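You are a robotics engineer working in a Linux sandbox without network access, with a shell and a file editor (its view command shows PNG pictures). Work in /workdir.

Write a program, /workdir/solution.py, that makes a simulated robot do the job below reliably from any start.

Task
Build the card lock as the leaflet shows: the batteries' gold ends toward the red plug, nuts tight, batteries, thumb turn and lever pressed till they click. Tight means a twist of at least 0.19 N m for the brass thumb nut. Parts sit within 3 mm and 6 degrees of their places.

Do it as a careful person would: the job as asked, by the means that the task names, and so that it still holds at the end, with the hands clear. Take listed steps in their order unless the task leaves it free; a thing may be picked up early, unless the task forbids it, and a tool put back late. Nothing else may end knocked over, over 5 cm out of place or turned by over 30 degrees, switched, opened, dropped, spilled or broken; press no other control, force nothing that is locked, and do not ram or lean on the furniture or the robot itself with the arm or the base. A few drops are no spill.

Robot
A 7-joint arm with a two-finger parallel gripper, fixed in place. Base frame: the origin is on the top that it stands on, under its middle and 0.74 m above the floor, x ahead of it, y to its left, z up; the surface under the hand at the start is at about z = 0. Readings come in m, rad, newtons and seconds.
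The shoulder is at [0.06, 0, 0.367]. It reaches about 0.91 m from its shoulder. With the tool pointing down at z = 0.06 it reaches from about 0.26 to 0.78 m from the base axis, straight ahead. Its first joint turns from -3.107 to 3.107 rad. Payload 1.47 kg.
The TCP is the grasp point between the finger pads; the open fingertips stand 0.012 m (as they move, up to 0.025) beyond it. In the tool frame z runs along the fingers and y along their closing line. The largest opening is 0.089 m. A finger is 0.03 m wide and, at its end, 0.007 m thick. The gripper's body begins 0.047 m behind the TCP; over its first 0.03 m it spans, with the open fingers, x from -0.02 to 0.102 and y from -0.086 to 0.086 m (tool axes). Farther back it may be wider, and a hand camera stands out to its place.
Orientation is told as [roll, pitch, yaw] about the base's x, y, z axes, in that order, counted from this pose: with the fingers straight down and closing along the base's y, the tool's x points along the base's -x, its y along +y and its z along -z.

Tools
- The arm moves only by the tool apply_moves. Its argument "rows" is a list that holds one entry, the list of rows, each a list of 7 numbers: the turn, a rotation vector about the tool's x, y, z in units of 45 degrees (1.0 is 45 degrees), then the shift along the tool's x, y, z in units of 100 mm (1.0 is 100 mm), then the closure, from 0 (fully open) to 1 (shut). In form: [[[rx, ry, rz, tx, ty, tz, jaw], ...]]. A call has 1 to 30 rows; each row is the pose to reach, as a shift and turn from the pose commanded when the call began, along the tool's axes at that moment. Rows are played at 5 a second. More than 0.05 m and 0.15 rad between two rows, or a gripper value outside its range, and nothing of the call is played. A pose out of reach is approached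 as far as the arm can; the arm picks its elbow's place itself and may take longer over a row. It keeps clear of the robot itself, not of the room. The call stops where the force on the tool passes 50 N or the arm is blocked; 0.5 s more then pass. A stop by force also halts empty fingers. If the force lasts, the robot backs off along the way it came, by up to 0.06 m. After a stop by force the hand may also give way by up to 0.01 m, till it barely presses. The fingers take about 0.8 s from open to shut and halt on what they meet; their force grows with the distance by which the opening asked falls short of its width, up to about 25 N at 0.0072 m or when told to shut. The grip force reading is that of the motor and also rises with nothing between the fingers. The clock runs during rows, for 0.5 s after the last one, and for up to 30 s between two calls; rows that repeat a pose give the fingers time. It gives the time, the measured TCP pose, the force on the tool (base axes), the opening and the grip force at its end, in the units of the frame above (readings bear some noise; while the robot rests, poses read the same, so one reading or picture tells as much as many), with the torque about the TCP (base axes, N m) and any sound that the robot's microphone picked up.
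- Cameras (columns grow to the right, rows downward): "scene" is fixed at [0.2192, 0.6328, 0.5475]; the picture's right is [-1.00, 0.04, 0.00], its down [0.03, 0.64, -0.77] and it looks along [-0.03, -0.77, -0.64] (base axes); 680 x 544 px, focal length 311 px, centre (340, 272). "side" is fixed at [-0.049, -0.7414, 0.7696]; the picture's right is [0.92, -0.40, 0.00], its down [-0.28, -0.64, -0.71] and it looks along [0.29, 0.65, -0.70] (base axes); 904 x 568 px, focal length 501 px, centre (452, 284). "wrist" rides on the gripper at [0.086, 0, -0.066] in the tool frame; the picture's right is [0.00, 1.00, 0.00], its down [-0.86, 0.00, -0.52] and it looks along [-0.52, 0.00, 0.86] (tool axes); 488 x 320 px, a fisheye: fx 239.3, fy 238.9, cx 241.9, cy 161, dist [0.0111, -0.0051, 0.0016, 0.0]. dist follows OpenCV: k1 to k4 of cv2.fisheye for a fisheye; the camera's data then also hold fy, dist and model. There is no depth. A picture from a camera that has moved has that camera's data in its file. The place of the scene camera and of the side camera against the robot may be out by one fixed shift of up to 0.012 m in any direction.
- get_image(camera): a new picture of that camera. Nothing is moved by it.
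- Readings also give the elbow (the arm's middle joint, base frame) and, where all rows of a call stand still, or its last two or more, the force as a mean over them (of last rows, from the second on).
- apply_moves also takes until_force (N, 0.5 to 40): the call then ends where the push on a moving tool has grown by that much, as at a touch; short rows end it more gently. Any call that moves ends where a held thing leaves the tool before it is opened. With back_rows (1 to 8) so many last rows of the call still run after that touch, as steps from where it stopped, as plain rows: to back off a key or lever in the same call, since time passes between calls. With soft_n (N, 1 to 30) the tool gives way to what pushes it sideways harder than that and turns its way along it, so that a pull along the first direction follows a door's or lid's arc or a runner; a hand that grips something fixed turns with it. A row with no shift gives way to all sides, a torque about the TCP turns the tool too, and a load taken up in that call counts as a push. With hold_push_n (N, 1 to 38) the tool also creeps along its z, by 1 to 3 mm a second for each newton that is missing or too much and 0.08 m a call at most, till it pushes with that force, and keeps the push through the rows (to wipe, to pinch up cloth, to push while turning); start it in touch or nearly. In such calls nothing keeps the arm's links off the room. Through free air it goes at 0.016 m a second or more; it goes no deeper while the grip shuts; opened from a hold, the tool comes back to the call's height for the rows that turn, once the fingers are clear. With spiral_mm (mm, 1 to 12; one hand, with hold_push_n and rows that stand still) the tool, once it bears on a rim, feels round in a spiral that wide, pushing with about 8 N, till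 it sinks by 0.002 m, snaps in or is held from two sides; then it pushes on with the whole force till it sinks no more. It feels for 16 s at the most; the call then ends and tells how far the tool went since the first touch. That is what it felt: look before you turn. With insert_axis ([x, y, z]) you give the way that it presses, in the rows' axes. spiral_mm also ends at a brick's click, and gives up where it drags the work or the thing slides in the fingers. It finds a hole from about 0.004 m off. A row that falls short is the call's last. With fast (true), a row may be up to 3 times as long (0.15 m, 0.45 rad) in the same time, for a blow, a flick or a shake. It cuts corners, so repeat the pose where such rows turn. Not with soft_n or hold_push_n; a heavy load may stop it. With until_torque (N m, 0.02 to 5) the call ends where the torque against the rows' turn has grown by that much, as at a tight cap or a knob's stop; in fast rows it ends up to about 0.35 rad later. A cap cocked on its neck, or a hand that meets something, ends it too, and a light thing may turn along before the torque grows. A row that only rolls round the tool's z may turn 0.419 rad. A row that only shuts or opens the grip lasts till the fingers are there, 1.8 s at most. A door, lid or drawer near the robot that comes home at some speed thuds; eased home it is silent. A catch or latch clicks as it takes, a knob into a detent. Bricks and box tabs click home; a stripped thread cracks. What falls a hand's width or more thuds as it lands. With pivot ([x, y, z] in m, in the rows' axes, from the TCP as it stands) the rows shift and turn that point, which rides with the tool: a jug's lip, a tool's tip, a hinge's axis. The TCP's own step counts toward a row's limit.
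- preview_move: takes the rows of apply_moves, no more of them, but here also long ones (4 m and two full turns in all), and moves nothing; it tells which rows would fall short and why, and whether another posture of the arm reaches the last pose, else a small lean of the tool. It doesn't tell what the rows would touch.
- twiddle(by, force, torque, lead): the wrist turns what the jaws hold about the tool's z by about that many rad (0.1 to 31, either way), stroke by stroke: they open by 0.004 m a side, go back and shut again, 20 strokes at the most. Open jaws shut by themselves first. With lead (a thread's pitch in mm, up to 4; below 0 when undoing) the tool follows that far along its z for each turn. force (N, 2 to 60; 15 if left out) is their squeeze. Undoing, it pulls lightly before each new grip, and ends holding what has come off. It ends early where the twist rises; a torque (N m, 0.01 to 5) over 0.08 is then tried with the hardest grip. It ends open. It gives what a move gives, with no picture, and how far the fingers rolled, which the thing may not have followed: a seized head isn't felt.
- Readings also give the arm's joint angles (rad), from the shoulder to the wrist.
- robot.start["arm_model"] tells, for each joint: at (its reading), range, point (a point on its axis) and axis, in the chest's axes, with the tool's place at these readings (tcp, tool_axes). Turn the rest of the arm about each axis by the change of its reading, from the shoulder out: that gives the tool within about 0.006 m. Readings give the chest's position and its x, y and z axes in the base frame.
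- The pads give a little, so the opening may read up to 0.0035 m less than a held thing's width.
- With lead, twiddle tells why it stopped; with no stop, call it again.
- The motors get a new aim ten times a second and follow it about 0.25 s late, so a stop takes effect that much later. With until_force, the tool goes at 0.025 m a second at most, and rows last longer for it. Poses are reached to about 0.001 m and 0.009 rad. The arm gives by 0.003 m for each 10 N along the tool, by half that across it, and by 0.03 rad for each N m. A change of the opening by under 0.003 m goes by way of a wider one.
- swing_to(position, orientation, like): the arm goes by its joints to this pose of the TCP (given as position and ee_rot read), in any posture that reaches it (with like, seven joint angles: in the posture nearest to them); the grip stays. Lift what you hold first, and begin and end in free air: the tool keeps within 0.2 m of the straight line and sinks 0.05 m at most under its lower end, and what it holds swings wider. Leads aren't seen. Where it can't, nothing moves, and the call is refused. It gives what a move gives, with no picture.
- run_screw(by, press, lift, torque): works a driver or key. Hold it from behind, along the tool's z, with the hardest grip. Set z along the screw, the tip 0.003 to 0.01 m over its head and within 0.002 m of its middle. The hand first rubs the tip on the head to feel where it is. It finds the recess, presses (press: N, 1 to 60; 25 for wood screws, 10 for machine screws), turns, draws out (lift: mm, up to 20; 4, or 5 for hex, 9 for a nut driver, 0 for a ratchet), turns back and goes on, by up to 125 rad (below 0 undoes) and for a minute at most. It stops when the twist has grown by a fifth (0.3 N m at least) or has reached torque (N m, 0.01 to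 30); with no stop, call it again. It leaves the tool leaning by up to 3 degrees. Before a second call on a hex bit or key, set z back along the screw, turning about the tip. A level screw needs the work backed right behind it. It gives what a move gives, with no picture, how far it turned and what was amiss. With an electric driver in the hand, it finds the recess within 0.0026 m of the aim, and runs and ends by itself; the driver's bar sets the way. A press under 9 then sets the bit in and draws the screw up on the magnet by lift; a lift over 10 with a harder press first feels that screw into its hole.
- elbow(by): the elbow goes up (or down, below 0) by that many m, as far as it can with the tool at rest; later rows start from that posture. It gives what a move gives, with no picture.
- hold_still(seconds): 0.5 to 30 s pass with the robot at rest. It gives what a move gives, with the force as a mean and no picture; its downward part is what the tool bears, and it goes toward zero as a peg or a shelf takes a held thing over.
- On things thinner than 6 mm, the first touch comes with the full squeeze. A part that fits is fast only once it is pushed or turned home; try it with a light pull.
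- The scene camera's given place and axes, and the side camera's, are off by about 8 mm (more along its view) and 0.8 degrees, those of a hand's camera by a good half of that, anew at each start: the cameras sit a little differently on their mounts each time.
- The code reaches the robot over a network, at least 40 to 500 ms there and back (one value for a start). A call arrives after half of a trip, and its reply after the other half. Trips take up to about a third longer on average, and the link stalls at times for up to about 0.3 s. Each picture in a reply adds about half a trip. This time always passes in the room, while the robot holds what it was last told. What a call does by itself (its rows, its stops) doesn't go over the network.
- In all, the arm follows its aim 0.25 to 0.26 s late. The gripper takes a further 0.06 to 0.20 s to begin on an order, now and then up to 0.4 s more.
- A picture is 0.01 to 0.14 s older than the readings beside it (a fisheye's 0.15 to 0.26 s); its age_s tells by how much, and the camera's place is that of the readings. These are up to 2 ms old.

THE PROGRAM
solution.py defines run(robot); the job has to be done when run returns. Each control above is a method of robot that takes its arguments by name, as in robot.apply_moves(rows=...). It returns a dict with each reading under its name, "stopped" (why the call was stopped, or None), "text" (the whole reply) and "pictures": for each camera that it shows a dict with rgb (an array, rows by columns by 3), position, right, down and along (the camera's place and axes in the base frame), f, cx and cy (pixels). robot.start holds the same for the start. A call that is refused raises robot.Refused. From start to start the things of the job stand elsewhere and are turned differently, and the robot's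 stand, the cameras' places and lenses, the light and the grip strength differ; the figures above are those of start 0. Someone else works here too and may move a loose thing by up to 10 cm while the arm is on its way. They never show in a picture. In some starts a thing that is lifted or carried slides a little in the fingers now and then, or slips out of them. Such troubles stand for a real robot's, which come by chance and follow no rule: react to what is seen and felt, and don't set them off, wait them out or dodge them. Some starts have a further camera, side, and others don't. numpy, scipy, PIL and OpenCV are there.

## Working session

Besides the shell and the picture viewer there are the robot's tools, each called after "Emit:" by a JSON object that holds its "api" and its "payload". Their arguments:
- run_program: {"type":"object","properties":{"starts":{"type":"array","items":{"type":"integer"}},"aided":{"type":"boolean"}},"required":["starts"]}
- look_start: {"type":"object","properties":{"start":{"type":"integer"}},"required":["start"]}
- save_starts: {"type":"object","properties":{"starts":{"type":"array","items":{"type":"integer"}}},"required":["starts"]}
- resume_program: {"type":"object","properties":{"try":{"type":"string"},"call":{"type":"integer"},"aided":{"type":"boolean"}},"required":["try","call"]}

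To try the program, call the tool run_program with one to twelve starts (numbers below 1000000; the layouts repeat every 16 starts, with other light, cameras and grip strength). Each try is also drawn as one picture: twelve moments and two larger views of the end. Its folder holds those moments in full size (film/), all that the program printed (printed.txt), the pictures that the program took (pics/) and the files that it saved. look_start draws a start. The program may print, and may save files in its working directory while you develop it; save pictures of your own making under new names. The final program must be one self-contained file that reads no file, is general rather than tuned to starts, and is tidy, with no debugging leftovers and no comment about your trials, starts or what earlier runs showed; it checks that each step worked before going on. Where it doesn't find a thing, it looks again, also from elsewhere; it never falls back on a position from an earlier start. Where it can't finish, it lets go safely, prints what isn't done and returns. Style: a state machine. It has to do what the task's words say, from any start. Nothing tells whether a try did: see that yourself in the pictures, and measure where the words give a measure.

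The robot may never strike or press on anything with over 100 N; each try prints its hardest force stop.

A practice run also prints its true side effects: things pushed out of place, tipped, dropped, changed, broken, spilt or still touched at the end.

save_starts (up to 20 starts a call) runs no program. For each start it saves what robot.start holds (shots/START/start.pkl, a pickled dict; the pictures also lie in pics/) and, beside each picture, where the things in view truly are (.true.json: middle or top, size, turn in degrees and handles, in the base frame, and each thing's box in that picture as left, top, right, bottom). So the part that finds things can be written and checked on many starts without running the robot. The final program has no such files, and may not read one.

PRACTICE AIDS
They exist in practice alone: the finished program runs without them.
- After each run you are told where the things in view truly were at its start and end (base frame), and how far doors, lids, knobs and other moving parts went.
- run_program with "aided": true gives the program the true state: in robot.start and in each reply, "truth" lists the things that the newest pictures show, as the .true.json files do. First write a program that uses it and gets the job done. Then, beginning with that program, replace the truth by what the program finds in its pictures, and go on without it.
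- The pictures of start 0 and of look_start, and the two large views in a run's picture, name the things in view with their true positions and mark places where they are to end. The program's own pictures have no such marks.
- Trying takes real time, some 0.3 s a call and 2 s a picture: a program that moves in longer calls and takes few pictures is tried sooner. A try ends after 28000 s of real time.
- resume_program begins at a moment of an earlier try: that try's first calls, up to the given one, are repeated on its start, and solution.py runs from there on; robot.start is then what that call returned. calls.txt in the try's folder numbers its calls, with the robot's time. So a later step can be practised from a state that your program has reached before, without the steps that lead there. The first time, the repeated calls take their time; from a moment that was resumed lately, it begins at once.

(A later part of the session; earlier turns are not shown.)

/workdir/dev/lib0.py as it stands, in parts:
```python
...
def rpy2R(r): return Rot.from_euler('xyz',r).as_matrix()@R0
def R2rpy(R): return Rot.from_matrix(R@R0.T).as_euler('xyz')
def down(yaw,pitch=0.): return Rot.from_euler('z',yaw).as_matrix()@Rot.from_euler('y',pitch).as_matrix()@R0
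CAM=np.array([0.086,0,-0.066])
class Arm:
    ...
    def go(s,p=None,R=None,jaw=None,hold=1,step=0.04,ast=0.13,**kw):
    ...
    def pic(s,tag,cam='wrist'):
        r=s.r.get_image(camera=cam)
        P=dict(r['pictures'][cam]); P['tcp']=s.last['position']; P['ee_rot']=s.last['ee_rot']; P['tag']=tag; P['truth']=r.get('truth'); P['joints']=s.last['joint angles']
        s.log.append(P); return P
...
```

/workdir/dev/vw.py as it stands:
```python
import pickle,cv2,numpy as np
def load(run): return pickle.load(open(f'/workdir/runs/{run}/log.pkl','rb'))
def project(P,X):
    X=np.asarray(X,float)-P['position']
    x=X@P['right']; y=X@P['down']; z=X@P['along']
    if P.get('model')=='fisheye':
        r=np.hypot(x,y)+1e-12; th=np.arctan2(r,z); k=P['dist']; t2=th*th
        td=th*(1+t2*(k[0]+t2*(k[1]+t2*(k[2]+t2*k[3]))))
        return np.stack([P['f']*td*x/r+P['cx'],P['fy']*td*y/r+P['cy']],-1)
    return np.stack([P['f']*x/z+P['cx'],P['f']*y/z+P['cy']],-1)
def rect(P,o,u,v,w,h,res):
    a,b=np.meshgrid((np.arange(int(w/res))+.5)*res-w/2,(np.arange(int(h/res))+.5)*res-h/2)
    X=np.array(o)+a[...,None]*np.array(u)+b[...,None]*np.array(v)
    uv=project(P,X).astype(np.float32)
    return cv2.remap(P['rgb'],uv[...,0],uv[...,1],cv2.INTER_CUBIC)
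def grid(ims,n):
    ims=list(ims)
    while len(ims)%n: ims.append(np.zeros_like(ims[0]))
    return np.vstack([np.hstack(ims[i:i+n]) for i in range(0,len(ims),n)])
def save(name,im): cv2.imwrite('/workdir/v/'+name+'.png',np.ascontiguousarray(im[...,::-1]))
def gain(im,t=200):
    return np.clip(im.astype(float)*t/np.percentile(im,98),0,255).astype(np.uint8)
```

Emit:
{"api": "run_program", "payload": {"starts": [16,32], "aided": true}}

```text
start 16: the program ran to its end; ended at 71 s after 63 calls; force stops 0; side effects: none; picture: runs/004_start16/film.png
truly, at the start (base frame, m): square spindle middle [0.236, -0.31, 0.027], turned -90.0 degrees; brass cam middle [0.211, -0.373, 0.006], turned 2.0 degrees; motor unit middle [0.146, -0.501, 0.009], turned -99.0 degrees; reader board middle [0.28, 0.424, 0.007], turned 78.0 degrees; battery holder middle [0.198, 0.288, 0.009], turned 173.0 degrees; lock cover middle [0.419, -0.046, 0.014], turned -93.0 degrees; blue battery middle [0.479, 0.322, 0.007], turned 132.0 degrees; blue battery middle [0.44, 0.17, 0.007], turned -67.0 degrees; blue battery middle [0.084, 0.323, 0.007], turned -54.0 degrees; blue battery middle [0.187, 0.188, 0.007], turned 134.0 degrees; brass thumb nut middle [0.328, 0.155, 0.007], turned 45.0 degrees; brass thumb nut middle [0.152, -0.114, 0.007], turned -12.0 degrees; thumb turn middle [0.224, -0.471, 0.014], turned -150.0 degrees; lever handle middle [0.4, -0.387, 0.02], turned -128.0 degrees; leaflet middle [0.598, -0.005, 0.133], turned -90.0 degrees
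truly, at the end (base frame, m): square spindle middle [0.236, -0.31, 0.027], turned -90.0 degrees; brass cam middle [0.211, -0.373, 0.006], turned 2.0 degrees; motor unit middle [0.146, -0.501, 0.009], turned -99.0 degrees; reader board middle [0.235, 0.47, 0.007], turned 81.0 degrees; battery holder middle [0.198, 0.288, 0.009], turned 173.0 degrees; lock cover middle [0.419, -0.046, 0.014], turned -93.0 degrees; blue battery middle [0.479, 0.322, 0.007], turned 132.0 degrees; blue battery middle [0.44, 0.17, 0.007], turned -67.0 degrees; blue battery middle [0.084, 0.323, 0.007], turned -54.0 degrees; blue battery middle [0.187, 0.188, 0.007], turned 134.0 degrees; brass thumb nut middle [0.328, 0.155, 0.007], turned 45.0 degrees; brass thumb nut middle [0.152, -0.114, 0.007], turned -12.0 degrees; thumb turn middle [0.224, -0.471, 0.014], turned -150.0 degrees; lever handle middle [0.4, -0.387, 0.02], turned -128.0 degrees
spindle [0.2711, -0.3744, 0.0802] [0.0, 0.001, -1.06] None [ 0.2725 -0.3744  0.0804] [0.918, -0.874, -2.023, 2.285, -1.204, 0.833, -2.33]
square spindle [0.2298, -0.2982, 0.0732] [0.0, 0.0, -1.053] None [ 0.2296 -0.2988  0.0738] [0.717, -0.756, -1.97, 2.571, -1.311, 0.714, -2.236]
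base [0.3669, -0.1595, 0.1025] [0.0, 0.003, -0.004] None [ 0.3673 -0.16    0.1026] [1.183, -0.731, -1.819, 2.588, -1.199, 0.771, -2.779]
base [0.2774, -0.1601, 0.1305] [-0.002, -0.4, 0.004] None [ 0.2772 -0.16    0.1299] [0.236, -0.745, -1.676, 3.009, -1.576, 0.342, -3.067]
base [0.3665, -0.1087, 0.1034] [-0.005, 0.0, -0.002] None [ 0.3673 -0.11    0.1026] [1.248, -0.672, -1.778, 2.663, -1.194, 0.719, -2.642]
base [0.276, -0.1098, 0.1298] [0.002, -0.403, -0.005] None [ 0.2772 -0.11    0.1299] [0.187, -0.679, -1.592, 3.11, -1.744, 0.284, -2.827]
base [0.3663, -0.0608, 0.1028] [0.0, 0.005, 0.001] None [ 0.3673 -0.06    0.1026] [1.344, -0.656, -1.752, 2.704, -1.192, 0.707, -2.506]
base [0.277, -0.06, 0.13] [0.004, -0.402, -0.002] None [ 0.2772 -0.06    0.1299] [0.199, -0.522, -1.374, 3.15, -1.96, 0.15, -2.375]
base [0.3673, 0.0006, 0.1029] [-0.005, -0.002, -0.002] None [0.3673 0.     0.1026] [1.648, -0.298, -1.82, 2.775, -0.82, 0.407, -2.548]
base [0.2872, 0.0006, 0.1283] [0.002, -0.354, -0.002] None [0.2772 0.     0.1299] [0.407, -0.463, -1.054, 3.149, -1.88, 0.194, -1.937]
base [0.3765, 0.069, 0.0969] [0.003, 0.044, -0.004] None [0.3673 0.07   0.1026] [2.196, -0.265, -2.108, 2.705, -0.588, 0.407, -2.51]
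base [0.287, 0.0699, 0.1277] [-0.002, -0.356, -0.002] None [0.2772 0.07   0.1299] [0.812, -0.463, -0.923, 3.128, -1.778, 0.33, -1.536]
brass thumb nut [0.3987, 0.1926, 0.081] [0.024, 0.037, 0.526] None [0.3895 0.1906 0.0903] [-2.039, -0.841, 2.281, 1.99, -2.218, -0.819, -0.845]
brass thumb nut [0.3232, 0.1488, 0.0488] [0.022, 0.038, 0.524] None [0.3168 0.1485 0.0538] [-2.091, -0.665, 2.381, 2.365, -2.119, -0.543, -1.087]
reader board [0.3214, 0.4909, 0.0386] [0.036, 0.019, 1.093] None [0.3148 0.491  0.0455] [-1.855, -1.442, 2.353, 0.752, -2.244, -1.21, -0.37]
reader board [0.2814, 0.4117, 0.0507] [0.036, 0.019, 1.093] None [0.2741 0.4125 0.0538] [-1.662, -1.044, 2.424, 1.58, -2.267, -0.894, -0.682]
battery holder [0.235, 0.3555, 0.046] [0.038, 0.021, 1.124] None [0.2306 0.3561 0.0475] [-1.585, -0.855, 2.454, 1.955, -2.239, -0.707, -0.841]
battery holder [0.1971, 0.2777, 0.0564] [0.038, 0.021, 1.124] None [0.1924 0.2764 0.0558] [-1.599, -0.606, 2.489, 2.332, -2.248, -0.506, -0.981]

start 32: the program ran to its end; ended at 83 s after 63 calls; force stops 0; side effects: none; picture: runs/004_start32/film.png
truly, at the start (base frame, m): square spindle middle [0.236, -0.31, 0.027], turned -90.0 degrees; brass cam middle [0.211, -0.373, 0.006], turned 2.0 degrees; motor unit middle [0.146, -0.501, 0.009], turned -99.0 degrees; reader board middle [0.28, 0.424, 0.007], turned 78.0 degrees; battery holder middle [0.198, 0.288, 0.009], turned 173.0 degrees; lock cover middle [0.419, -0.046, 0.014], turned -93.0 degrees; blue battery middle [0.479, 0.322, 0.007], turned 132.0 degrees; blue battery middle [0.44, 0.17, 0.007], turned -67.0 degrees; blue battery middle [0.084, 0.323, 0.007], turned -54.0 degrees; blue battery middle [0.187, 0.188, 0.007], turned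 134.0 degrees; brass thumb nut middle [0.328, 0.155, 0.007], turned 45.0 degrees; brass thumb nut middle [0.152, -0.114, 0.007], turned -12.0 degrees; thumb turn middle [0.224, -0.471, 0.014], turned -150.0 degrees; lever handle middle [0.4, -0.387, 0.02], turned -128.0 degrees; leaflet middle [0.598, -0.005, 0.133], turned -90.0 degrees
truly, at the end (base frame, m): square spindle middle [0.236, -0.31, 0.027], turned -90.0 degrees; brass cam middle [0.211, -0.373, 0.006], turned 2.0 degrees; motor unit middle [0.146, -0.501, 0.009], turned -99.0 degrees; reader board middle [0.28, 0.424, 0.007], turned 78.0 degrees; battery holder middle [0.198, 0.288, 0.009], turned 173.0 degrees; lock cover middle [0.419, -0.046, 0.014], turned -93.0 degrees; blue battery middle [0.479, 0.322, 0.007], turned 132.0 degrees; blue battery middle [0.44, 0.17, 0.007], turned -67.0 degrees; blue battery middle [0.084, 0.323, 0.007], turned -54.0 degrees; blue battery middle [0.187, 0.188, 0.007], turned 134.0 degrees; brass thumb nut middle [0.328, 0.155, 0.007], turned 45.0 degrees; brass thumb nut middle [0.152, -0.114, 0.007], turned -12.0 degrees; thumb turn middle [0.224, -0.471, 0.014], turned -150.0 degrees; lever handle middle [0.4, -0.387, 0.02], turned -128.0 degrees
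377, 2.485, 0.602, 0.283, 2.7]
square spindle [0.2734, -0.375, 0.0789] [0.0, -0.002, -1.059] None [ 0.2725 -0.3744  0.0804] [-0.555, 0.443, -0.443, 2.363, 0.478, 0.412, 2.798]
square spindle [0.2285, -0.2991, 0.074] [0.0, -0.002, -1.059] None [ 0.2296 -0.2988  0.0738] [-0.496, 0.279, -0.454, 2.672, 0.518, 0.248, 2.763]
base [0.368, -0.1613, 0.1038] [0.0, 0.002, -0.003] None [ 0.3673 -0.16    0.1026] [0.604, 0.265, -0.976, 2.658, 0.593, 0.396, 2.232]
base [0.2776, -0.1607, 0.1314] [-0.003, -0.399, 0.0] None [ 0.2772 -0.16    0.1299] [0.065, -0.384, -1.012, 3.173, 0.052, -0.063, 2.138]
base [0.3681, -0.1108, 0.1039] [-0.004, 0.004, -0.002] None [ 0.3673 -0.11    0.1026] [0.37, 0.105, -0.668, 2.756, 0.199, 0.311, 2.658]
base [0.2897, -0.1121, 0.1279] [-0.003, -0.352, -0.002] None [ 0.2772 -0.11    0.1299] [-0.056, -0.237, -0.965, 3.166, -0.927, -0.127, 3.049]
base [0.3779, -0.0609, 0.0935] [-0.006, 0.051, -0.001] None [ 0.3673 -0.06    0.1026] [0.77, 0.216, -0.857, 2.714, 0.438, 0.368, 2.649]
base [0.3121, -0.0623, 0.1209] [-0.001, -0.242, 0.002] None [ 0.2772 -0.06    0.1299] [-0.03, -0.222, -0.436, 3.157, -0.391, -0.035, 3.067]
base [0.3986, -0.0022, 0.079] [0.002, 0.152, 0.003] None [0.3673 0.     0.1026] [0.41, 0.274, -0.375, 2.58, 0.236, 0.471, 2.96]
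base [0.3134, -0.0031, 0.1204] [-0.002, -0.244, 0.0] None [0.2772 0.     0.1299] [2.231, 0.585, -1.751, 3.035, 1.614, 0.456, 2.089]
base [0.3981, 0.068, 0.0787] [0.0, 0.153, -0.002] None [0.3673 0.07   0.1026] [1.45, 0.731, -1.152, 2.475, 1.061, 0.843, 2.573]
base [0.3117, 0.0669, 0.1187] [0.0, -0.244, 0.002] None [0.2772 0.07   0.1299] [2.459, 0.508, -1.669, 3.005, 1.55, 0.328, 2.443]
brass thumb nut [0.4162, 0.1892, 0.0643] [0.078, 0.135, 0.527] None [0.3895 0.1906 0.0903] [1.522, 0.817, -1.025, 2.267, 1.082, 0.901, 2.325]
brass thumb nut [0.3391, 0.1461, 0.0404] [0.078, 0.135, 0.527] None [0.3168 0.1485 0.0538] [1.637, 0.731, -0.997, 2.541, 1.243, 0.749, 2.178]
reader board [0.3347, 0.4873, 0.0315] [0.138, 0.071, 1.1] None [0.3148 0.491  0.0455] [1.669, 1.066, -0.798, 1.662, 1.052, 1.002, 2.443]
reader board [0.2952, 0.409, 0.0455] [0.138, 0.071, 1.1] None [0.2741 0.4125 0.0538] [1.836, 0.874, -0.853, 2.046, 1.098, 0.883, 2.307]
battery holder [0.2522, 0.3531, 0.0447] [0.139, 0.068, 1.129] None [0.2306 0.3561 0.0475] [1.953, 0.733, -0.857, 2.302, 1.147, 0.757, 2.21]
battery holder [0.2164, 0.2729, 0.0594] [0.139, 0.068, 1.129] None [0.1924 0.2764 0.0558] [2.114, 0.524, -0.956, 2.609, 1.166, 0.623, 2.128]
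```

```bash
cd /workdir/dev; python3 -c "
from vw import *
L=load('004_start16')
print([P['tag'] for P in L])
def crop(P,i):
    im=P['rgb']; cy=55 if i%2==0 else 200
    im=im[max(0,cy-65):max(0,cy-65)+130,242-75:242+75]
    return gain(cv2.resize(im,None,fx=3,fy=3,interpolation=cv2.INTER_CUBIC),220)
idx=list(range(2,10))+list(range(20,24))
save('a',grid([crop(L[i],i) for i in idx],4))
save('b',grid([gain(cv2.resize(L[i]['rgb'],None,fx=1.7,fy=1.7,interpolation=cv2.INTER_CUBIC),220) for i in [0,1,12,13,24,25]],2))
"
```

```text
['lever handle', 'lever handle', 'thumb turn', 'thumb turn', 'motor unit', 'motor unit', 'brass cam', 'brass cam', 'square spindle', 'square spindle', 'base', 'base', 'base', 'base', 'base', 'base', 'base', 'base', 'base', 'base', 'brass thumb nut', 'brass thumb nut', 'reader board', 'reader board', 'battery holder', 'battery holder']
```

View /workdir/v/a.png

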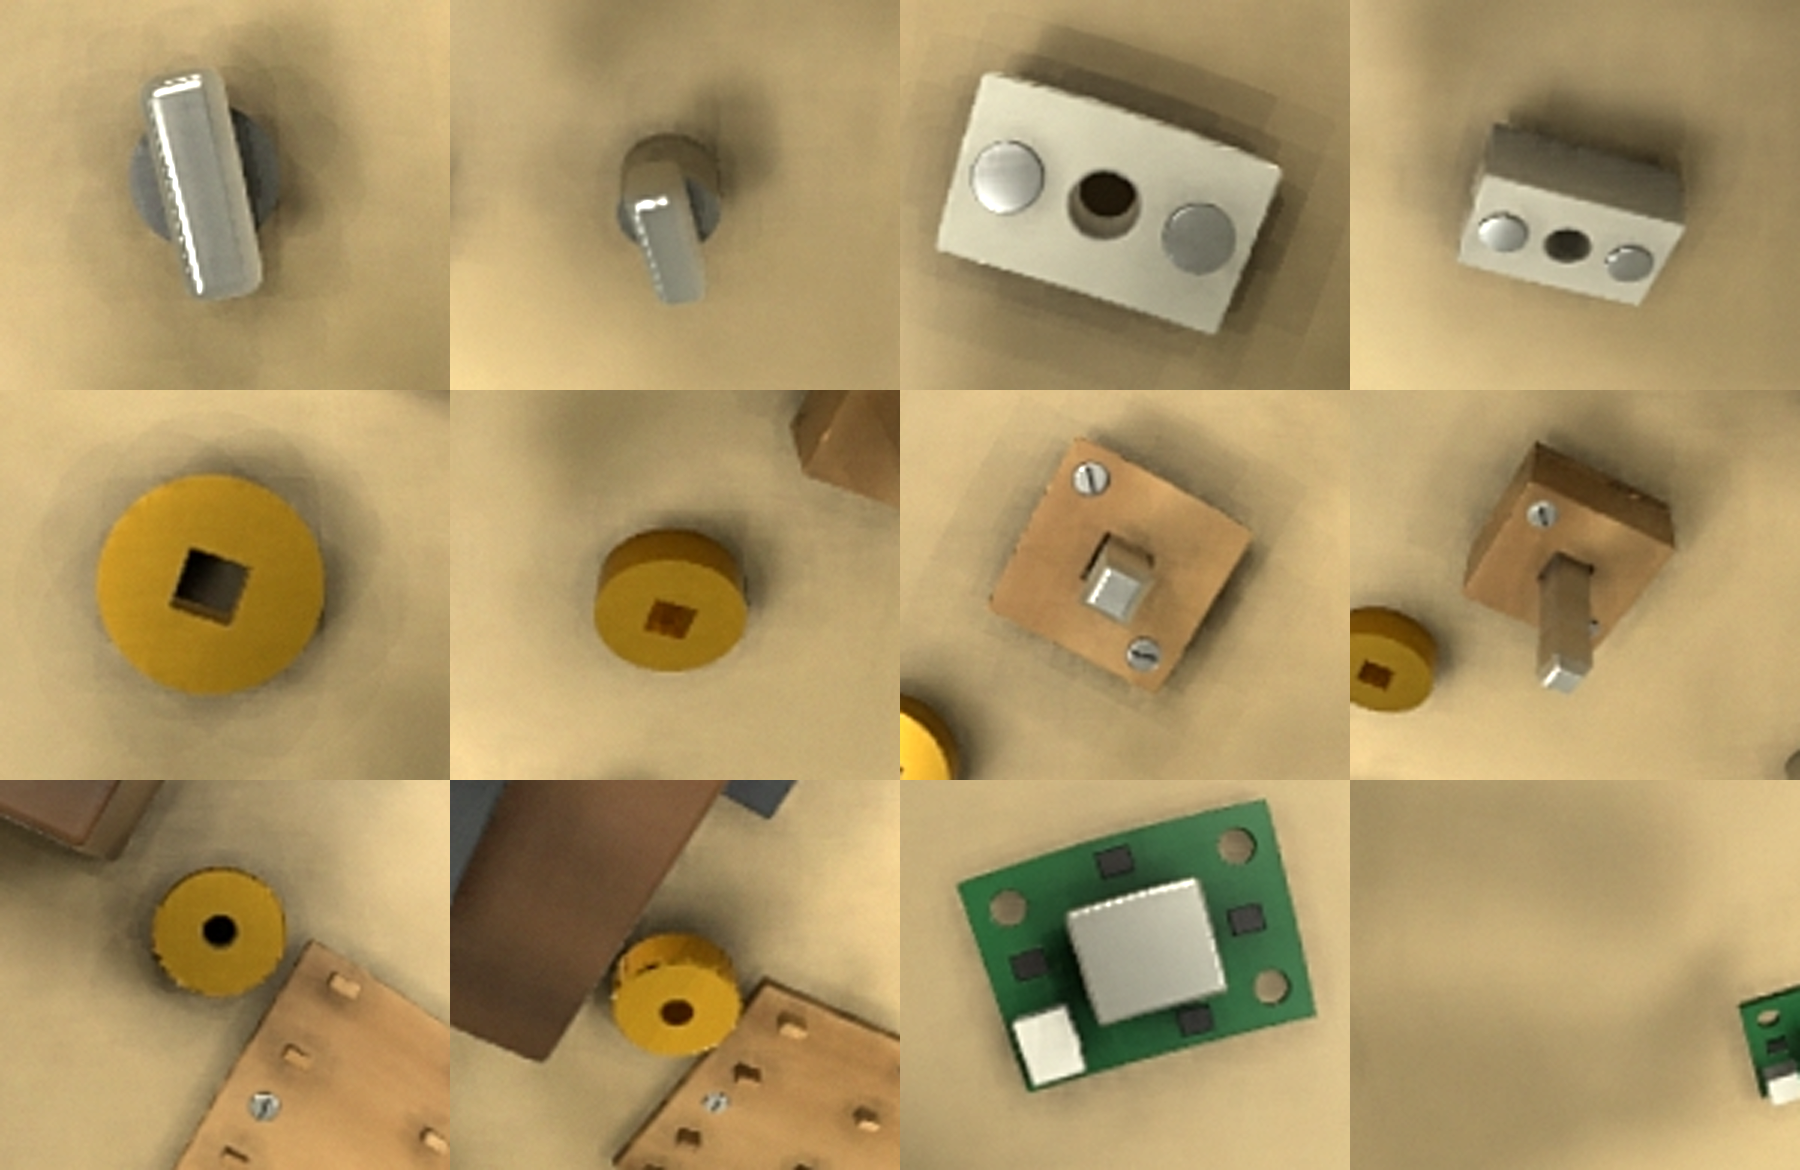

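View /workdir/v/b.png

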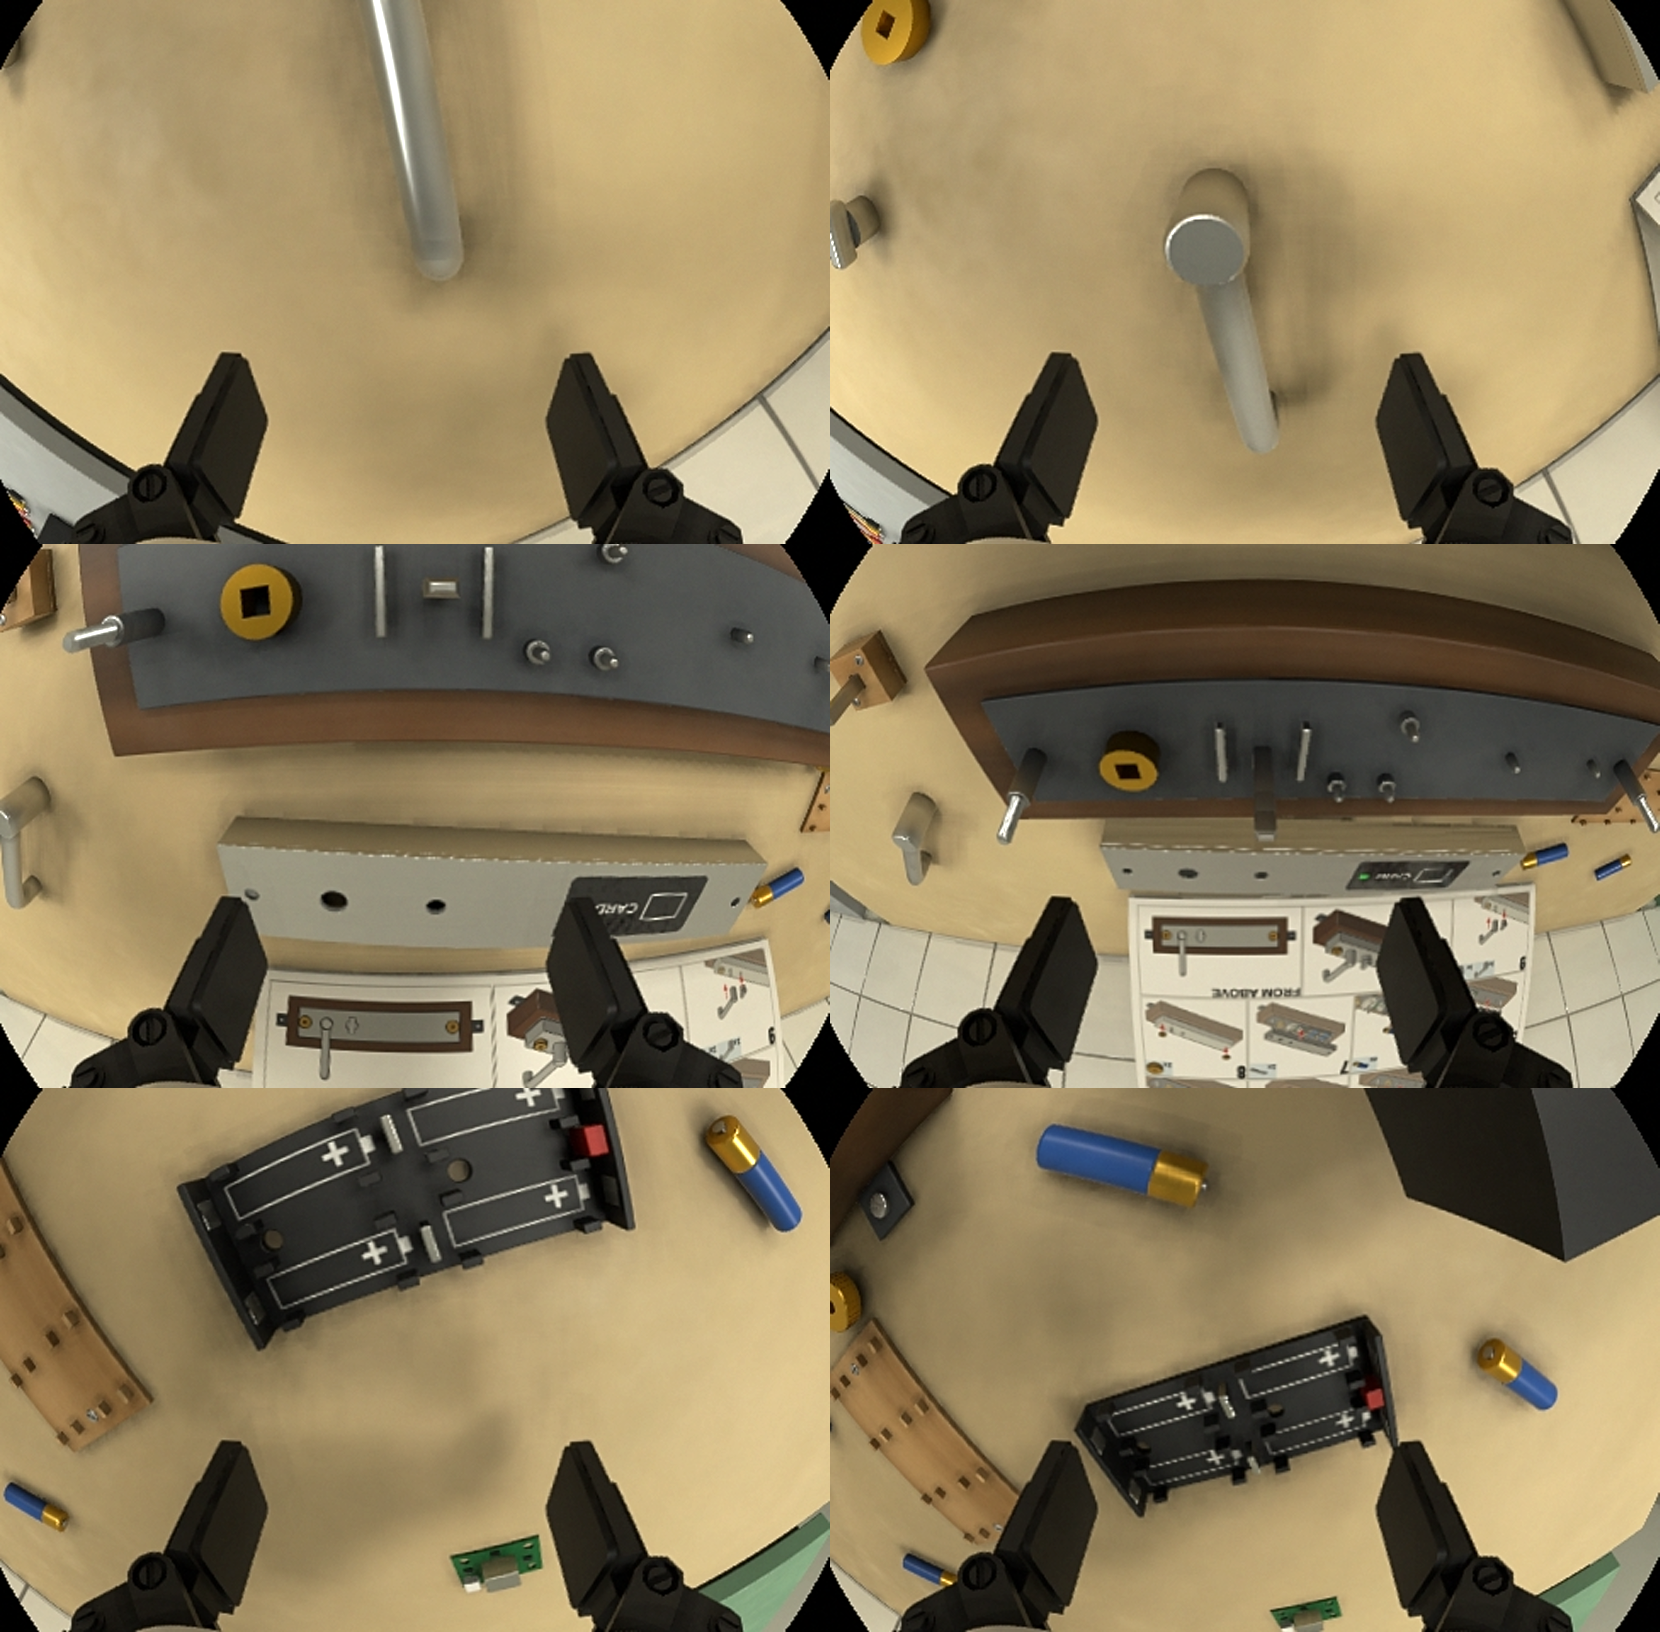

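```bash
cd /workdir
cat > dev/e3.py <<'EOF'
def run(robot):
    a=Arm(robot)
    def prev(ps):
        rows=[]
        for p,R in ps:
            d=a.R.T@(np.array(p)-a.p); w=Rot.from_matrix(a.R.T@R).as_rotvec()
            rows.append([float(x) for x in list(w/(np.pi/4))+list(d/0.1)+[0.5]])
        t=time.time()
        r=robot.preview_move(rows=[rows])
        return r,time.time()-t
    r=robot.swing_to(position=[0.35,0,0.25],orientation=[0,0,np.pi],like=[0,0,0,2.4,0,1.0,0])
    print(r['text'])
    a.last=r;a.p=np.array(r['position']);a.R=rpy2R(r['ee_rot'])
    first=True
    for x,y in [(0.30,0),(0.26,0),(0.22,0),(0.19,0),(0.172,-0.006),(0.151,-0.058),(0.152,-0.114),(0.179,0.079),(-0.006,-0.169),(0.44,-0.645),(0.785,0.144)]:
        az=np.arctan2(y,x-0.06)
        for dy in [np.pi,np.pi*0.75,np.pi/2]:
            R=down(az+dy)
            r,t=prev([([x,y,0.25],R),([x,y,0.1],R),([x,y,0.014],R)])
            if first: print(r); first=False
            print(x,y,round(dy,2),round(t,1),r['text'][:400])
    a.pic('s','side')
EOF
cat dev/lib0.py dev/e3.py > solution.py
```

```text
(no output)
```

Emit:
{"api": "run_program", "payload": {"starts": [0]}}

```text
start 0: the program ran to its end; ended at 14 s after 35 calls; force stops 0; side effects: none; picture: runs/005_start0/film.png
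truly, at the start (base frame, m): square spindle middle [0.236, -0.31, 0.027], turned -90.0 degrees; brass cam middle [0.211, -0.373, 0.006], turned 2.0 degrees; motor unit middle [0.146, -0.501, 0.009], turned -99.0 degrees; reader board middle [0.28, 0.424, 0.007], turned 78.0 degrees; battery holder middle [0.198, 0.288, 0.009], turned 173.0 degrees; lock cover middle [0.419, -0.046, 0.014], turned -93.0 degrees; blue battery middle [0.479, 0.322, 0.007], turned 132.0 degrees; blue battery middle [0.44, 0.17, 0.007], turned -67.0 degrees; blue battery middle [0.084, 0.323, 0.007], turned -54.0 degrees; blue battery middle [0.187, 0.188, 0.007], turned 134.0 degrees; brass thumb nut middle [0.328, 0.155, 0.007], turned 45.0 degrees; brass thumb nut middle [0.152, -0.114, 0.007], turned -12.0 degrees; thumb turn middle [0.224, -0.471, 0.014], turned -150.0 degrees; lever handle middle [0.4, -0.387, 0.02], turned -128.0 degrees; leaflet middle [0.598, -0.005, 0.133], turned -90.0 degrees
truly, at the end (base frame, m): square spindle middle [0.236, -0.31, 0.027], turned -90.0 degrees; brass cam middle [0.211, -0.373, 0.006], turned 2.0 degrees; motor unit middle [0.146, -0.501, 0.009], turned -99.0 degrees; reader board middle [0.28, 0.424, 0.007], turned 78.0 degrees; battery holder middle [0.198, 0.288, 0.009], turned 173.0 degrees; lock cover middle [0.419, -0.046, 0.014], turned -93.0 degrees; blue battery middle [0.479, 0.322, 0.007], turned 132.0 degrees; blue battery middle [0.44, 0.17, 0.007], turned -67.0 degrees; blue battery middle [0.084, 0.323, 0.007], turned -54.0 degrees; blue battery middle [0.187, 0.188, 0.007], turned 134.0 degrees; brass thumb nut middle [0.328, 0.155, 0.007], turned 45.0 degrees; brass thumb nut middle [0.152, -0.114, 0.007], turned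 -12.0 degrees; thumb turn middle [0.224, -0.471, 0.014], turned -150.0 degrees; lever handle middle [0.4, -0.387, 0.02], turned -128.0 degrees; leaflet middle [0.598, -0.005, 0.133], turned -90.0 degrees
ts end (1 is at the shoulder); short by 0.095 m and 0.0 rad; no clear posture reaches the last pose from here; it does with the tool turned by [-0.14, 0.209, 0.0] rad about the base axes)
0.179 0.079 1.57 1.2 would fall short: row 1, 2, 3 (row 1: the arm would meet the robot's body; short by 0.013 m and 0.07 rad; no clear posture reaches the last pose from here; it does with the tool turned by [0.105, 0.506, 0.0] rad about the base axes)
-0.006 -0.169 3.14 0.7 would fall short: row 1, 2, 3 (row 1: the arm would meet the robot's body; short by 0.178 m and 0.873 rad; no clear posture reaches the last pose from here; it does with the tool turned by [0.244, 0.105, 0.0] rad about the base axes)
-0.006 -0.169 2.36 0.6 would fall short: row 2, 3 (row 2: the arm would meet the robot's body; short by 0.111 m and 0.0 rad; no clear posture reaches the last pose from here)
-0.006 -0.169 1.57 0.7 would fall short: row 1, 2, 3 (row 1: the arm would meet the robot's body; short by 0.164 m and 1.152 rad; no clear posture reaches the last pose from here)
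0.44 -0.645 3.14 1.0 would fall short: row 1, 2, 3 (row 1: the arm is stretched; short by 0.04 m and 0.052 rad; no clear posture reaches the last pose from here; it does with the tool turned by [-0.454, -0.262, 0.0] rad about the base axes)
0.44 -0.645 2.36 1.0 would fall short: row 1, 2, 3 (row 1: the arm is stretched; short by 0.04 m and 0.105 rad; no clear posture reaches the last pose from here; it does with the tool turned by [-0.454, -0.262, 0.0] rad about the base axes)
0.44 -0.645 1.57 1.1 would fall short: row 1, 2, 3 (row 1: the arm is stretched; short by 0.042 m and 0.157 rad; no clear posture reaches the last pose from here; it does with the tool turned by [-0.454, -0.262, 0.0] rad about the base axes)
0.785 0.144 3.14 0.9 would fall short: row 1, 2, 3 (row 1: the arm is stretched; short by 0.027 m and 0.017 rad; no clear posture reaches the last pose from here; it does with the tool turned by [0.105, -0.506, 0.0] rad about the base axes)
0.785 0.144 2.36 0.8 would fall short: row 1, 2, 3 (row 1: the arm is stretched; short by 0.027 m and 0.035 rad; no clear posture reaches the last pose from here; it does with the tool turned by [0.105, -0.506, 0.0] rad about the base axes)
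0.785 0.144 1.57 1.0 would fall short: row 1, 2, 3 (row 1: the arm is stretched; short by 0.027 m and 0.07 rad; no clear posture reaches the last pose from here; it does with the tool turned by [0.105, -0.506, 0.0] rad about the base axes)
```

```bash
cd /workdir; cat runs/005_start0/printed.txt | sed -e 's/no clear posture reaches the last pose from here/NOPOST/; s/it does with the tool turned by/TURN/; s/rad about the base axes//; s/the arm would meet the robot.s body/BODY/; s/would fall short://' | head -42 | cut -c1-260
```

```text
time: 3.6
position: [0.3503, -0.0005, 0.2505]
ee_rot: [-0.002, 0.0, 3.142]
ft_force: [-0.7, 0.5, -0.4]
wrist_torque: [0.01, -0.01, 0.02]
grip_width: 0.0887
grip_force: 0.1
joint angles: [-0.002, -0.532, 0.0, 2.765, 0.002, 0.911, -0.003]
elbow: [-0.0458, 0.0011, 0.646]
chest position: [-0.0002, 0.0001, 0.3669]
chest axes: [[1.0, 0.0, 0.0], [0.0, 1.0, 0.0], [0.0, 0.0, 1.0]]
{'stopped': None, 'text': 'every row is in reach', 'every row is in reach': '', 'pictures': {}}
0.3 0 3.14 0.3 every row is in reach
0.3 0 2.36 0.3 every row is in reach
0.3 0 1.57 0.3 every row is in reach
0.26 0 3.14 0.5 every row is in reach
0.26 0 2.36 0.5 every row is in reach
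0.26 0 1.57 1.2 every row is in reach
0.22 0 3.14 0.4  row 2, 3 (row 2: joint 2, 4 at its end (1 is at the shoulder); short by 0.067 m and 0.0 rad; another posture of the arm reaches the last pose)
0.22 0 2.36 0.4  row 2, 3 (row 2: joint 2, 4 at its end (1 is at the shoulder); short by 0.067 m and 0.0 rad; another posture of the arm reaches the last pose)
0.22 0 1.57 0.5  row 2, 3 (row 2: joint 2, 4 at its end (1 is at the shoulder); short by 0.066 m and 0.0 rad; NOPOST; TURN [-0.192, 0.192, 0.0] )
0.19 0 3.14 0.4  row 2, 3 (row 2: BODY; short by 0.141 m and 0.0 rad; NOPOST; TURN [-0.192, 0.192, 0.0] )
0.19 0 2.36 0.4  row 2, 3 (row 2: joint 2, 4 at its end (1 is at the shoulder); short by 0.111 m and 0.0 rad; NOPOST; TURN [0.0, 0.262, 0.0] )
0.19 0 1.57 0.6  row 1, 2, 3 (row 1: BODY; short by 0.021 m and 0.192 rad; NOPOST; TURN [0.0, 0.524, 0.0] )
0.172 -0.006 3.14 0.5  row 1, 2, 3 (row 1: BODY; short by 0.016 m and 0.0 rad; NOPOST; TURN [-0.349, 0.384, 0.0] )
0.172 -0.006 2.36 0.5  row 1, 2, 3 (row 1: BODY; short by 0.009 m and 0.035 rad; NOPOST; TURN [0.035, 0.524, 0.0] )
0.172 -0.006 1.57 0.7  row 1, 2, 3 (row 1: BODY; short by 0.035 m and 0.314 rad; NOPOST)
0.151 -0.058 3.14 0.5  row 1, 2, 3 (row 1: BODY; short by 0.031 m and 0.087 rad; NOPOST)
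0.151 -0.058 2.36 0.5  row 1, 2, 3 (row 1: BODY; short by 0.021 m and 0.14 rad; NOPOST)
0.151 -0.058 1.57 0.8  row 1, 2, 3 (row 1: BODY; short by 0.054 m and 0.559 rad; NOPOST)
0.152 -0.114 3.14 0.6  row 2, 3 (row 2: joint 2, 4 at its end (1 is at the shoulder); short by 0.092 m and 0.0 rad; NOPOST; TURN [0.401, 0.332, 0.0] )
0.152 -0.114 2.36 0.6  row 2, 3 (row 2: joint 2, 4 at its end (1 is at the shoulder); short by 0.09 m and 0.0 rad; NOPOST)
0.152 -0.114 1.57 0.8  row 2, 3 (row 2: BODY; short by 0.15 m and 0.0 rad; NOPOST)
0.179 0.079 3.14 0.5  row 2, 3 (row 2: joint 2, 4 at its end (1 is at the shoulder); short by 0.095 m and 0.0 rad; NOPOST; TURN [-0.14, 0.209, 0.0] )
0.179 0.079 2.36 0.5  row 2, 3 (row 2: joint 2, 4 at its end (1 is at the shoulder); short by 0.095 m and 0.0 rad; NOPOST; TURN [-0.14, 0.209, 0.0] )
0.179 0.079 1.57 1.2  row 1, 2, 3 (row 1: BODY; short by 0.013 m and 0.07 rad; NOPOST; TURN [0.105, 0.506, 0.0] )
-0.006 -0.169 3.14 0.7  row 1, 2, 3 (row 1: BODY; short by 0.178 m and 0.873 rad; NOPOST; TURN [0.244, 0.105, 0.0] )
-0.006 -0.169 2.36 0.6  row 2, 3 (row 2: BODY; short by 0.111 m and 0.0 rad; NOPOST)
-0.006 -0.169 1.57 0.7  row 1, 2, 3 (row 1: BODY; short by 0.164 m and 1.152 rad; NOPOST)
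0.44 -0.645 3.14 1.0  row 1, 2, 3 (row 1: the arm is stretched; short by 0.04 m and 0.052 rad; NOPOST; TURN [-0.454, -0.262, 0.0] )
0.44 -0.645 2.36 1.0  row 1, 2, 3 (row 1: the arm is stretched; short by 0.04 m and 0.105 rad; NOPOST; TURN [-0.454, -0.262, 0.0] )
0.44 -0.645 1.57 1.1  row 1, 2, 3 (row 1: the arm is stretched; short by 0.042 m and 0.157 rad; NOPOST; TURN [-0.454, -0.262, 0.0] )
```

```bash
cd /workdir
cat >> dev/lib0.py <<'EOF'
def rodr(a,t):
    K=np.array([[0,-a[2],a[1]],[a[2],0,-a[0]],[-a[1],a[0],0]])
    return np.eye(3)+np.sin(t)*K+(1-np.cos(t))*K@K
class Kin:
    def __init__(s,start):
        m=start['arm_model']; c=np.array(start['chest position'])
        s.q0=np.array(m['at']); s.pt=np.array(m['point'])+c; s.ax=np.array(m['axis']); s.ax/=np.linalg.norm(s.ax,axis=1)[:,None]
        s.tcp=np.array(m['tcp'])+c; s.R=np.array(m['tool_axes']).T; s.lim=np.array(m['range'])
    def fk(s,q):
        R=np.eye(3); t=np.zeros(3); P=[];A=[]
        for i in range(7):
            P.append(R@s.pt[i]+t); A.append(R@s.ax[i])
            Q=rodr(s.ax[i],q[i]-s.q0[i]); t=t+R@(s.pt[i]-Q@s.pt[i]); R=R@Q
        return R@s.tcp+t,R@s.R,np.array(P),np.array(A)
    def ik(s,p,R,q=None):
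        az=np.arctan2(p[1],p[0]-0.06); yaw=R2rpy(R)[2]
        if q is None: q=np.array([az,0,0,2.2,0,1.,(az-yaw)%(2*np.pi)-np.pi])
        q=np.array(q,float)
        for it in range(100):
            t,Q,P,A=s.fk(q)
            e=np.r_[p-t,0.3*Rot.from_matrix(R@Q.T).as_rotvec()]
            J=np.vstack([np.cross(A,t-P).T,0.3*A.T])*np.array([1,1,.05,1,1,1,1])
            dq=J.T@np.linalg.solve(J@J.T+1e-4*np.eye(6),e)*np.array([1,1,.05,1,1,1,1])
            q=np.clip(q+dq*min(1,0.4/(abs(dq).max()+1e-9)),s.lim[:,0],s.lim[:,1])
            if np.linalg.norm(e)<1e-4: break
        return q,np.linalg.norm(e)
def swing(a,p,R,q=None):
    k=Kin(a.r.start); p=np.array(p,float)
    if q is None: q,e=k.ik(p,R)
    try: r=a.r.swing_to(position=p.tolist(),orientation=R2rpy(R).tolist(),like=[float(x) for x in q])
    except a.r.Refused as ex:
        print('refused',p,ex); return None
    a.last=r; a.p=p; a.R=R; r['q']=q
    return r
def err(a,p,R):
    r=a.last
    return np.round((np.array(r['position'])-p)*1000,1),np.round(Rot.from_matrix(rpy2R(r['ee_rot'])@R.T).as_rotvec()*1000,0)
EOF
cat > dev/e4.py <<'EOF'
def run(robot):
    a=Arm(robot); k=Kin(robot.start)
    def view(tag,c,yaw,pitch,d,off):
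        R=down(yaw,pitch)
        look=R@np.array([-np.sin(off),0,np.cos(off)])
        p=np.array(c)-look*d-R@CAM
        if p[2]<0.115: p[2]=0.115
        swing(a,p+[0,0,0.07],R)
        r=a.go(p,R,hold=2)
        q=r['joint angles']
        print(tag,err(a,p,R),q,np.round((k.fk(q)[0]-r['position'])*1000,1),r['text'][:60] if not r['text'].startswith('time') else '')
        a.pic(tag)
    pi=np.pi
    swing(a,[0.35,0,0.3],down(pi)); a.go(hold=2); a.pic('top')
    for y in [-0.16,-0.09,-0.02,0.08]:
        for yaw,pitch,d,off in [(pi,0.,0.14,0.2),(pi,0,0.19,0.6),(pi/2,0,0.14,0.2),(pi/2,-0.3,0.19,0.5),(-pi/2,0,0.14,0.2),(-pi/2,-0.3,0.19,0.5)]:
            view('base',[0.295,y,0.045],yaw,pitch,d,off)
    for i,(p,yaw) in enumerate([([0.30,-0.1,0.13],pi/2),([0.30,-0.16,0.13],pi),([0.30,0.05,0.13],-pi/2)]):
        R=down(yaw); p=np.array(p)
        swing(a,p+[0,0,0.05],R); print('swing',err(a,p+[0,0,0.05],R))
        a.go(p); print('go',err(a,p,R))
        for j in range(5):
            e,w=err(a,p,R)
            a.go(a.p-e/1000,Rot.from_rotvec(-w/1000).as_matrix()@a.R); print(' fix',err(a,p,R),a.last['ft_force'])
        for j in range(6):
            a.go(a.p+[0,0,-0.004]); print(' down',err(a,p+[0,0,-0.004*(j+1)],R),a.last['ft_force'])
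    for yaw in [pi,pi/2,-pi/2]:
        swing(a,[0.28,0,0.25],down(yaw)); a.go(hold=2); a.pic('plat'); a.pic('plat','side'); a.pic('plat','scene')
    for j in [0.25,0.5,0.75,0.9,1.0]:
        r=a.go(jaw=j,hold=5); print(j,r['grip_width'],r['grip_force']); a.pic('jaw')
    a.save()
EOF
cat dev/lib0.py dev/e4.py > solution.py
```

```text
(no output)
```

Emit:
{"api": "run_program", "payload": {"starts": [16]}}

```text
start 16: the program ran to its end; ended at 174 s after 139 calls; force stops 0; side effects: none; picture: runs/006_start16/film.png
truly, at the start (base frame, m): square spindle middle [0.236, -0.31, 0.027], turned -90.0 degrees; brass cam middle [0.211, -0.373, 0.006], turned 2.0 degrees; motor unit middle [0.146, -0.501, 0.009], turned -99.0 degrees; reader board middle [0.28, 0.424, 0.007], turned 78.0 degrees; battery holder middle [0.198, 0.288, 0.009], turned 173.0 degrees; lock cover middle [0.419, -0.046, 0.014], turned -93.0 degrees; blue battery middle [0.479, 0.322, 0.007], turned 132.0 degrees; blue battery middle [0.44, 0.17, 0.007], turned -67.0 degrees; blue battery middle [0.084, 0.323, 0.007], turned -54.0 degrees; blue battery middle [0.187, 0.188, 0.007], turned 134.0 degrees; brass thumb nut middle [0.328, 0.155, 0.007], turned 45.0 degrees; brass thumb nut middle [0.152, -0.114, 0.007], turned -12.0 degrees; thumb turn middle [0.224, -0.471, 0.014], turned -150.0 degrees; lever handle middle [0.4, -0.387, 0.02], turned -128.0 degrees; leaflet middle [0.598, -0.005, 0.133], turned -90.0 degrees
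truly, at the end (base frame, m): square spindle middle [0.236, -0.31, 0.027], turned -90.0 degrees; brass cam middle [0.211, -0.373, 0.006], turned 2.0 degrees; motor unit middle [0.146, -0.501, 0.009], turned -99.0 degrees; reader board middle [0.28, 0.424, 0.007], turned 78.0 degrees; battery holder middle [0.198, 0.288, 0.009], turned 173.0 degrees; lock cover middle [0.419, -0.046, 0.014], turned -93.0 degrees; blue battery middle [0.479, 0.322, 0.007], turned 132.0 degrees; blue battery middle [0.44, 0.17, 0.007], turned -67.0 degrees; blue battery middle [0.084, 0.323, 0.007], turned -54.0 degrees; blue battery middle [0.187, 0.188, 0.007], turned 134.0 degrees; brass thumb nut middle [0.328, 0.155, 0.007], turned 45.0 degrees; brass thumb nut middle [0.152, -0.114, 0.007], turned -12.0 degrees; thumb turn middle [0.224, -0.471, 0.014], turned -150.0 degrees; lever handle middle [0.4, -0.387, 0.02], turned -128.0 degrees; leaflet middle [0.598, -0.005, 0.133], turned -90.0 degrees
), array([2., 0., 1.])) [-0.5, -0.4, 0.6]
 fix (array([-0.2,  0.3,  0.1]), array([2., 0., 1.])) [-0.4, -0.6, 0.1]
 down (array([ 0.5, -0.3,  1.2]), array([-4., -7.,  2.])) [0.0, -0.2, 0.6]
 down (array([ 0.5, -0.3,  1.4]), array([-4., -7.,  2.])) [0.8, -0.2, -0.2]
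 down (array([ 0.3, -0.3, -0. ]), array([-4., -7.,  2.])) [0.8, 0.3, -0.2]
 down (array([0.2, 0.1, 0.8]), array([-4., -7.,  2.])) [-0.8, 0.3, 0.5]
 down (array([ 0.3, -0.3,  0.6]), array([-4., -7.,  2.])) [0.8, 0.1, 1.0]
 down (array([-0.3, -1.1,  0.1]), array([-4., -7.,  2.])) [-0.9, 0.0, -0.6]
swing (array([ 0.3, -0.3,  0.4]), array([ 3., -0., -2.]))
go (array([-0.5,  0.5,  0.3]), array([ 3.,  2., -2.]))
 fix (array([-0.1,  0.1,  0.3]), array([-2., -5., -2.])) [-0.9, 0.2, 0.4]
 fix (array([ 0.4, -0.4, -0.3]), array([-1.,  2.,  4.])) [0.6, 0.1, 0.2]
 fix (array([ 0.4, -0.4, -0.3]), array([-1.,  2.,  4.])) [-0.2, -0.7, 0.3]
 fix (array([-0.3,  0.4,  0.7]), array([-2.,  2., -6.])) [0.6, 0.0, -0.7]
 fix (array([-0.5,  0. , -0.4]), array([ 5., -2.,  4.])) [0.1, 0.9, 0.3]
 down (array([-0.3,  0. , -0.3]), array([ 5., -2.,  4.])) [0.4, 0.3, 0.1]
 down (array([-0.4,  0.2, -0.5]), array([ 5., -2.,  4.])) [0.7, 0.0, 0.1]
 down (array([ 0.5, -0.4, -1. ]), array([ 5., -2.,  4.])) [0.6, 0.2, 0.2]
 down (array([ 0.3, -0.4, -1. ]), array([ 5., -2.,  4.])) [-0.5, -0.2, -0.4]
 down (array([-0.2, -0.3, -0.4]), array([ 5., -2.,  4.])) [-0.8, 0.2, 0.3]
 down (array([-0.1, -0.4, -0.1]), array([ 5., -2.,  4.])) [0.1, -0.1, 0.0]
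swing (array([-0.3, -0.1, -0.4]), array([-2., -5., -0.]))
go (array([-0.2, -1.4, -0.9]), array([ 0.,  0., -0.]))
 fix (array([-0.7,  0.2,  0.3]), array([ 0., -2.,  2.])) [0.6, 0.1, -0.1]
 fix (array([0.7, 0.4, 0.1]), array([ 0., -2.,  2.])) [0.0, 1.2, -0.4]
 fix (array([-0.6,  0. ,  0. ]), array([ 0., -2.,  2.])) [-0.2, 0.2, -1.0]
 fix (array([ 0.6,  0.3, -0.2]), array([ 4.,  5., -7.])) [-0.1, -0.2, 0.7]
 fix (array([-0.1, -0.4,  0. ]), array([ 0., -2.,  2.])) [0.4, 0.9, -0.1]
 down (array([-1. ,  0.3,  0.9]), array([ 0., -2.,  2.])) [-0.4, 0.4, -0.9]
 down (array([-0.3,  0.1,  0.4]), array([ 0., -2.,  2.])) [0.3, 0.4, 1.2]
 down (array([-0.2, -0.2,  0.4]), array([ 0., -2.,  2.])) [1.3, -0.8, -0.1]
 down (array([-0.1,  0. ,  0.4]), array([ 0., -2.,  2.])) [-0.1, -0.7, 0.1]
 down (array([0.8, 0.1, 0.5]), array([ 0., -2.,  2.])) [0.4, 0.5, -0.2]
 down (array([ 0.5, -0.1,  0.8]), array([ 0., -2.,  2.])) [-0.1, -0.8, -0.7]
0.25 0.0669 0.1
0.5 0.0439 0.0
0.75 0.022 0.1
0.9 0.0081 0.0
1.0 0.0 22.5
```

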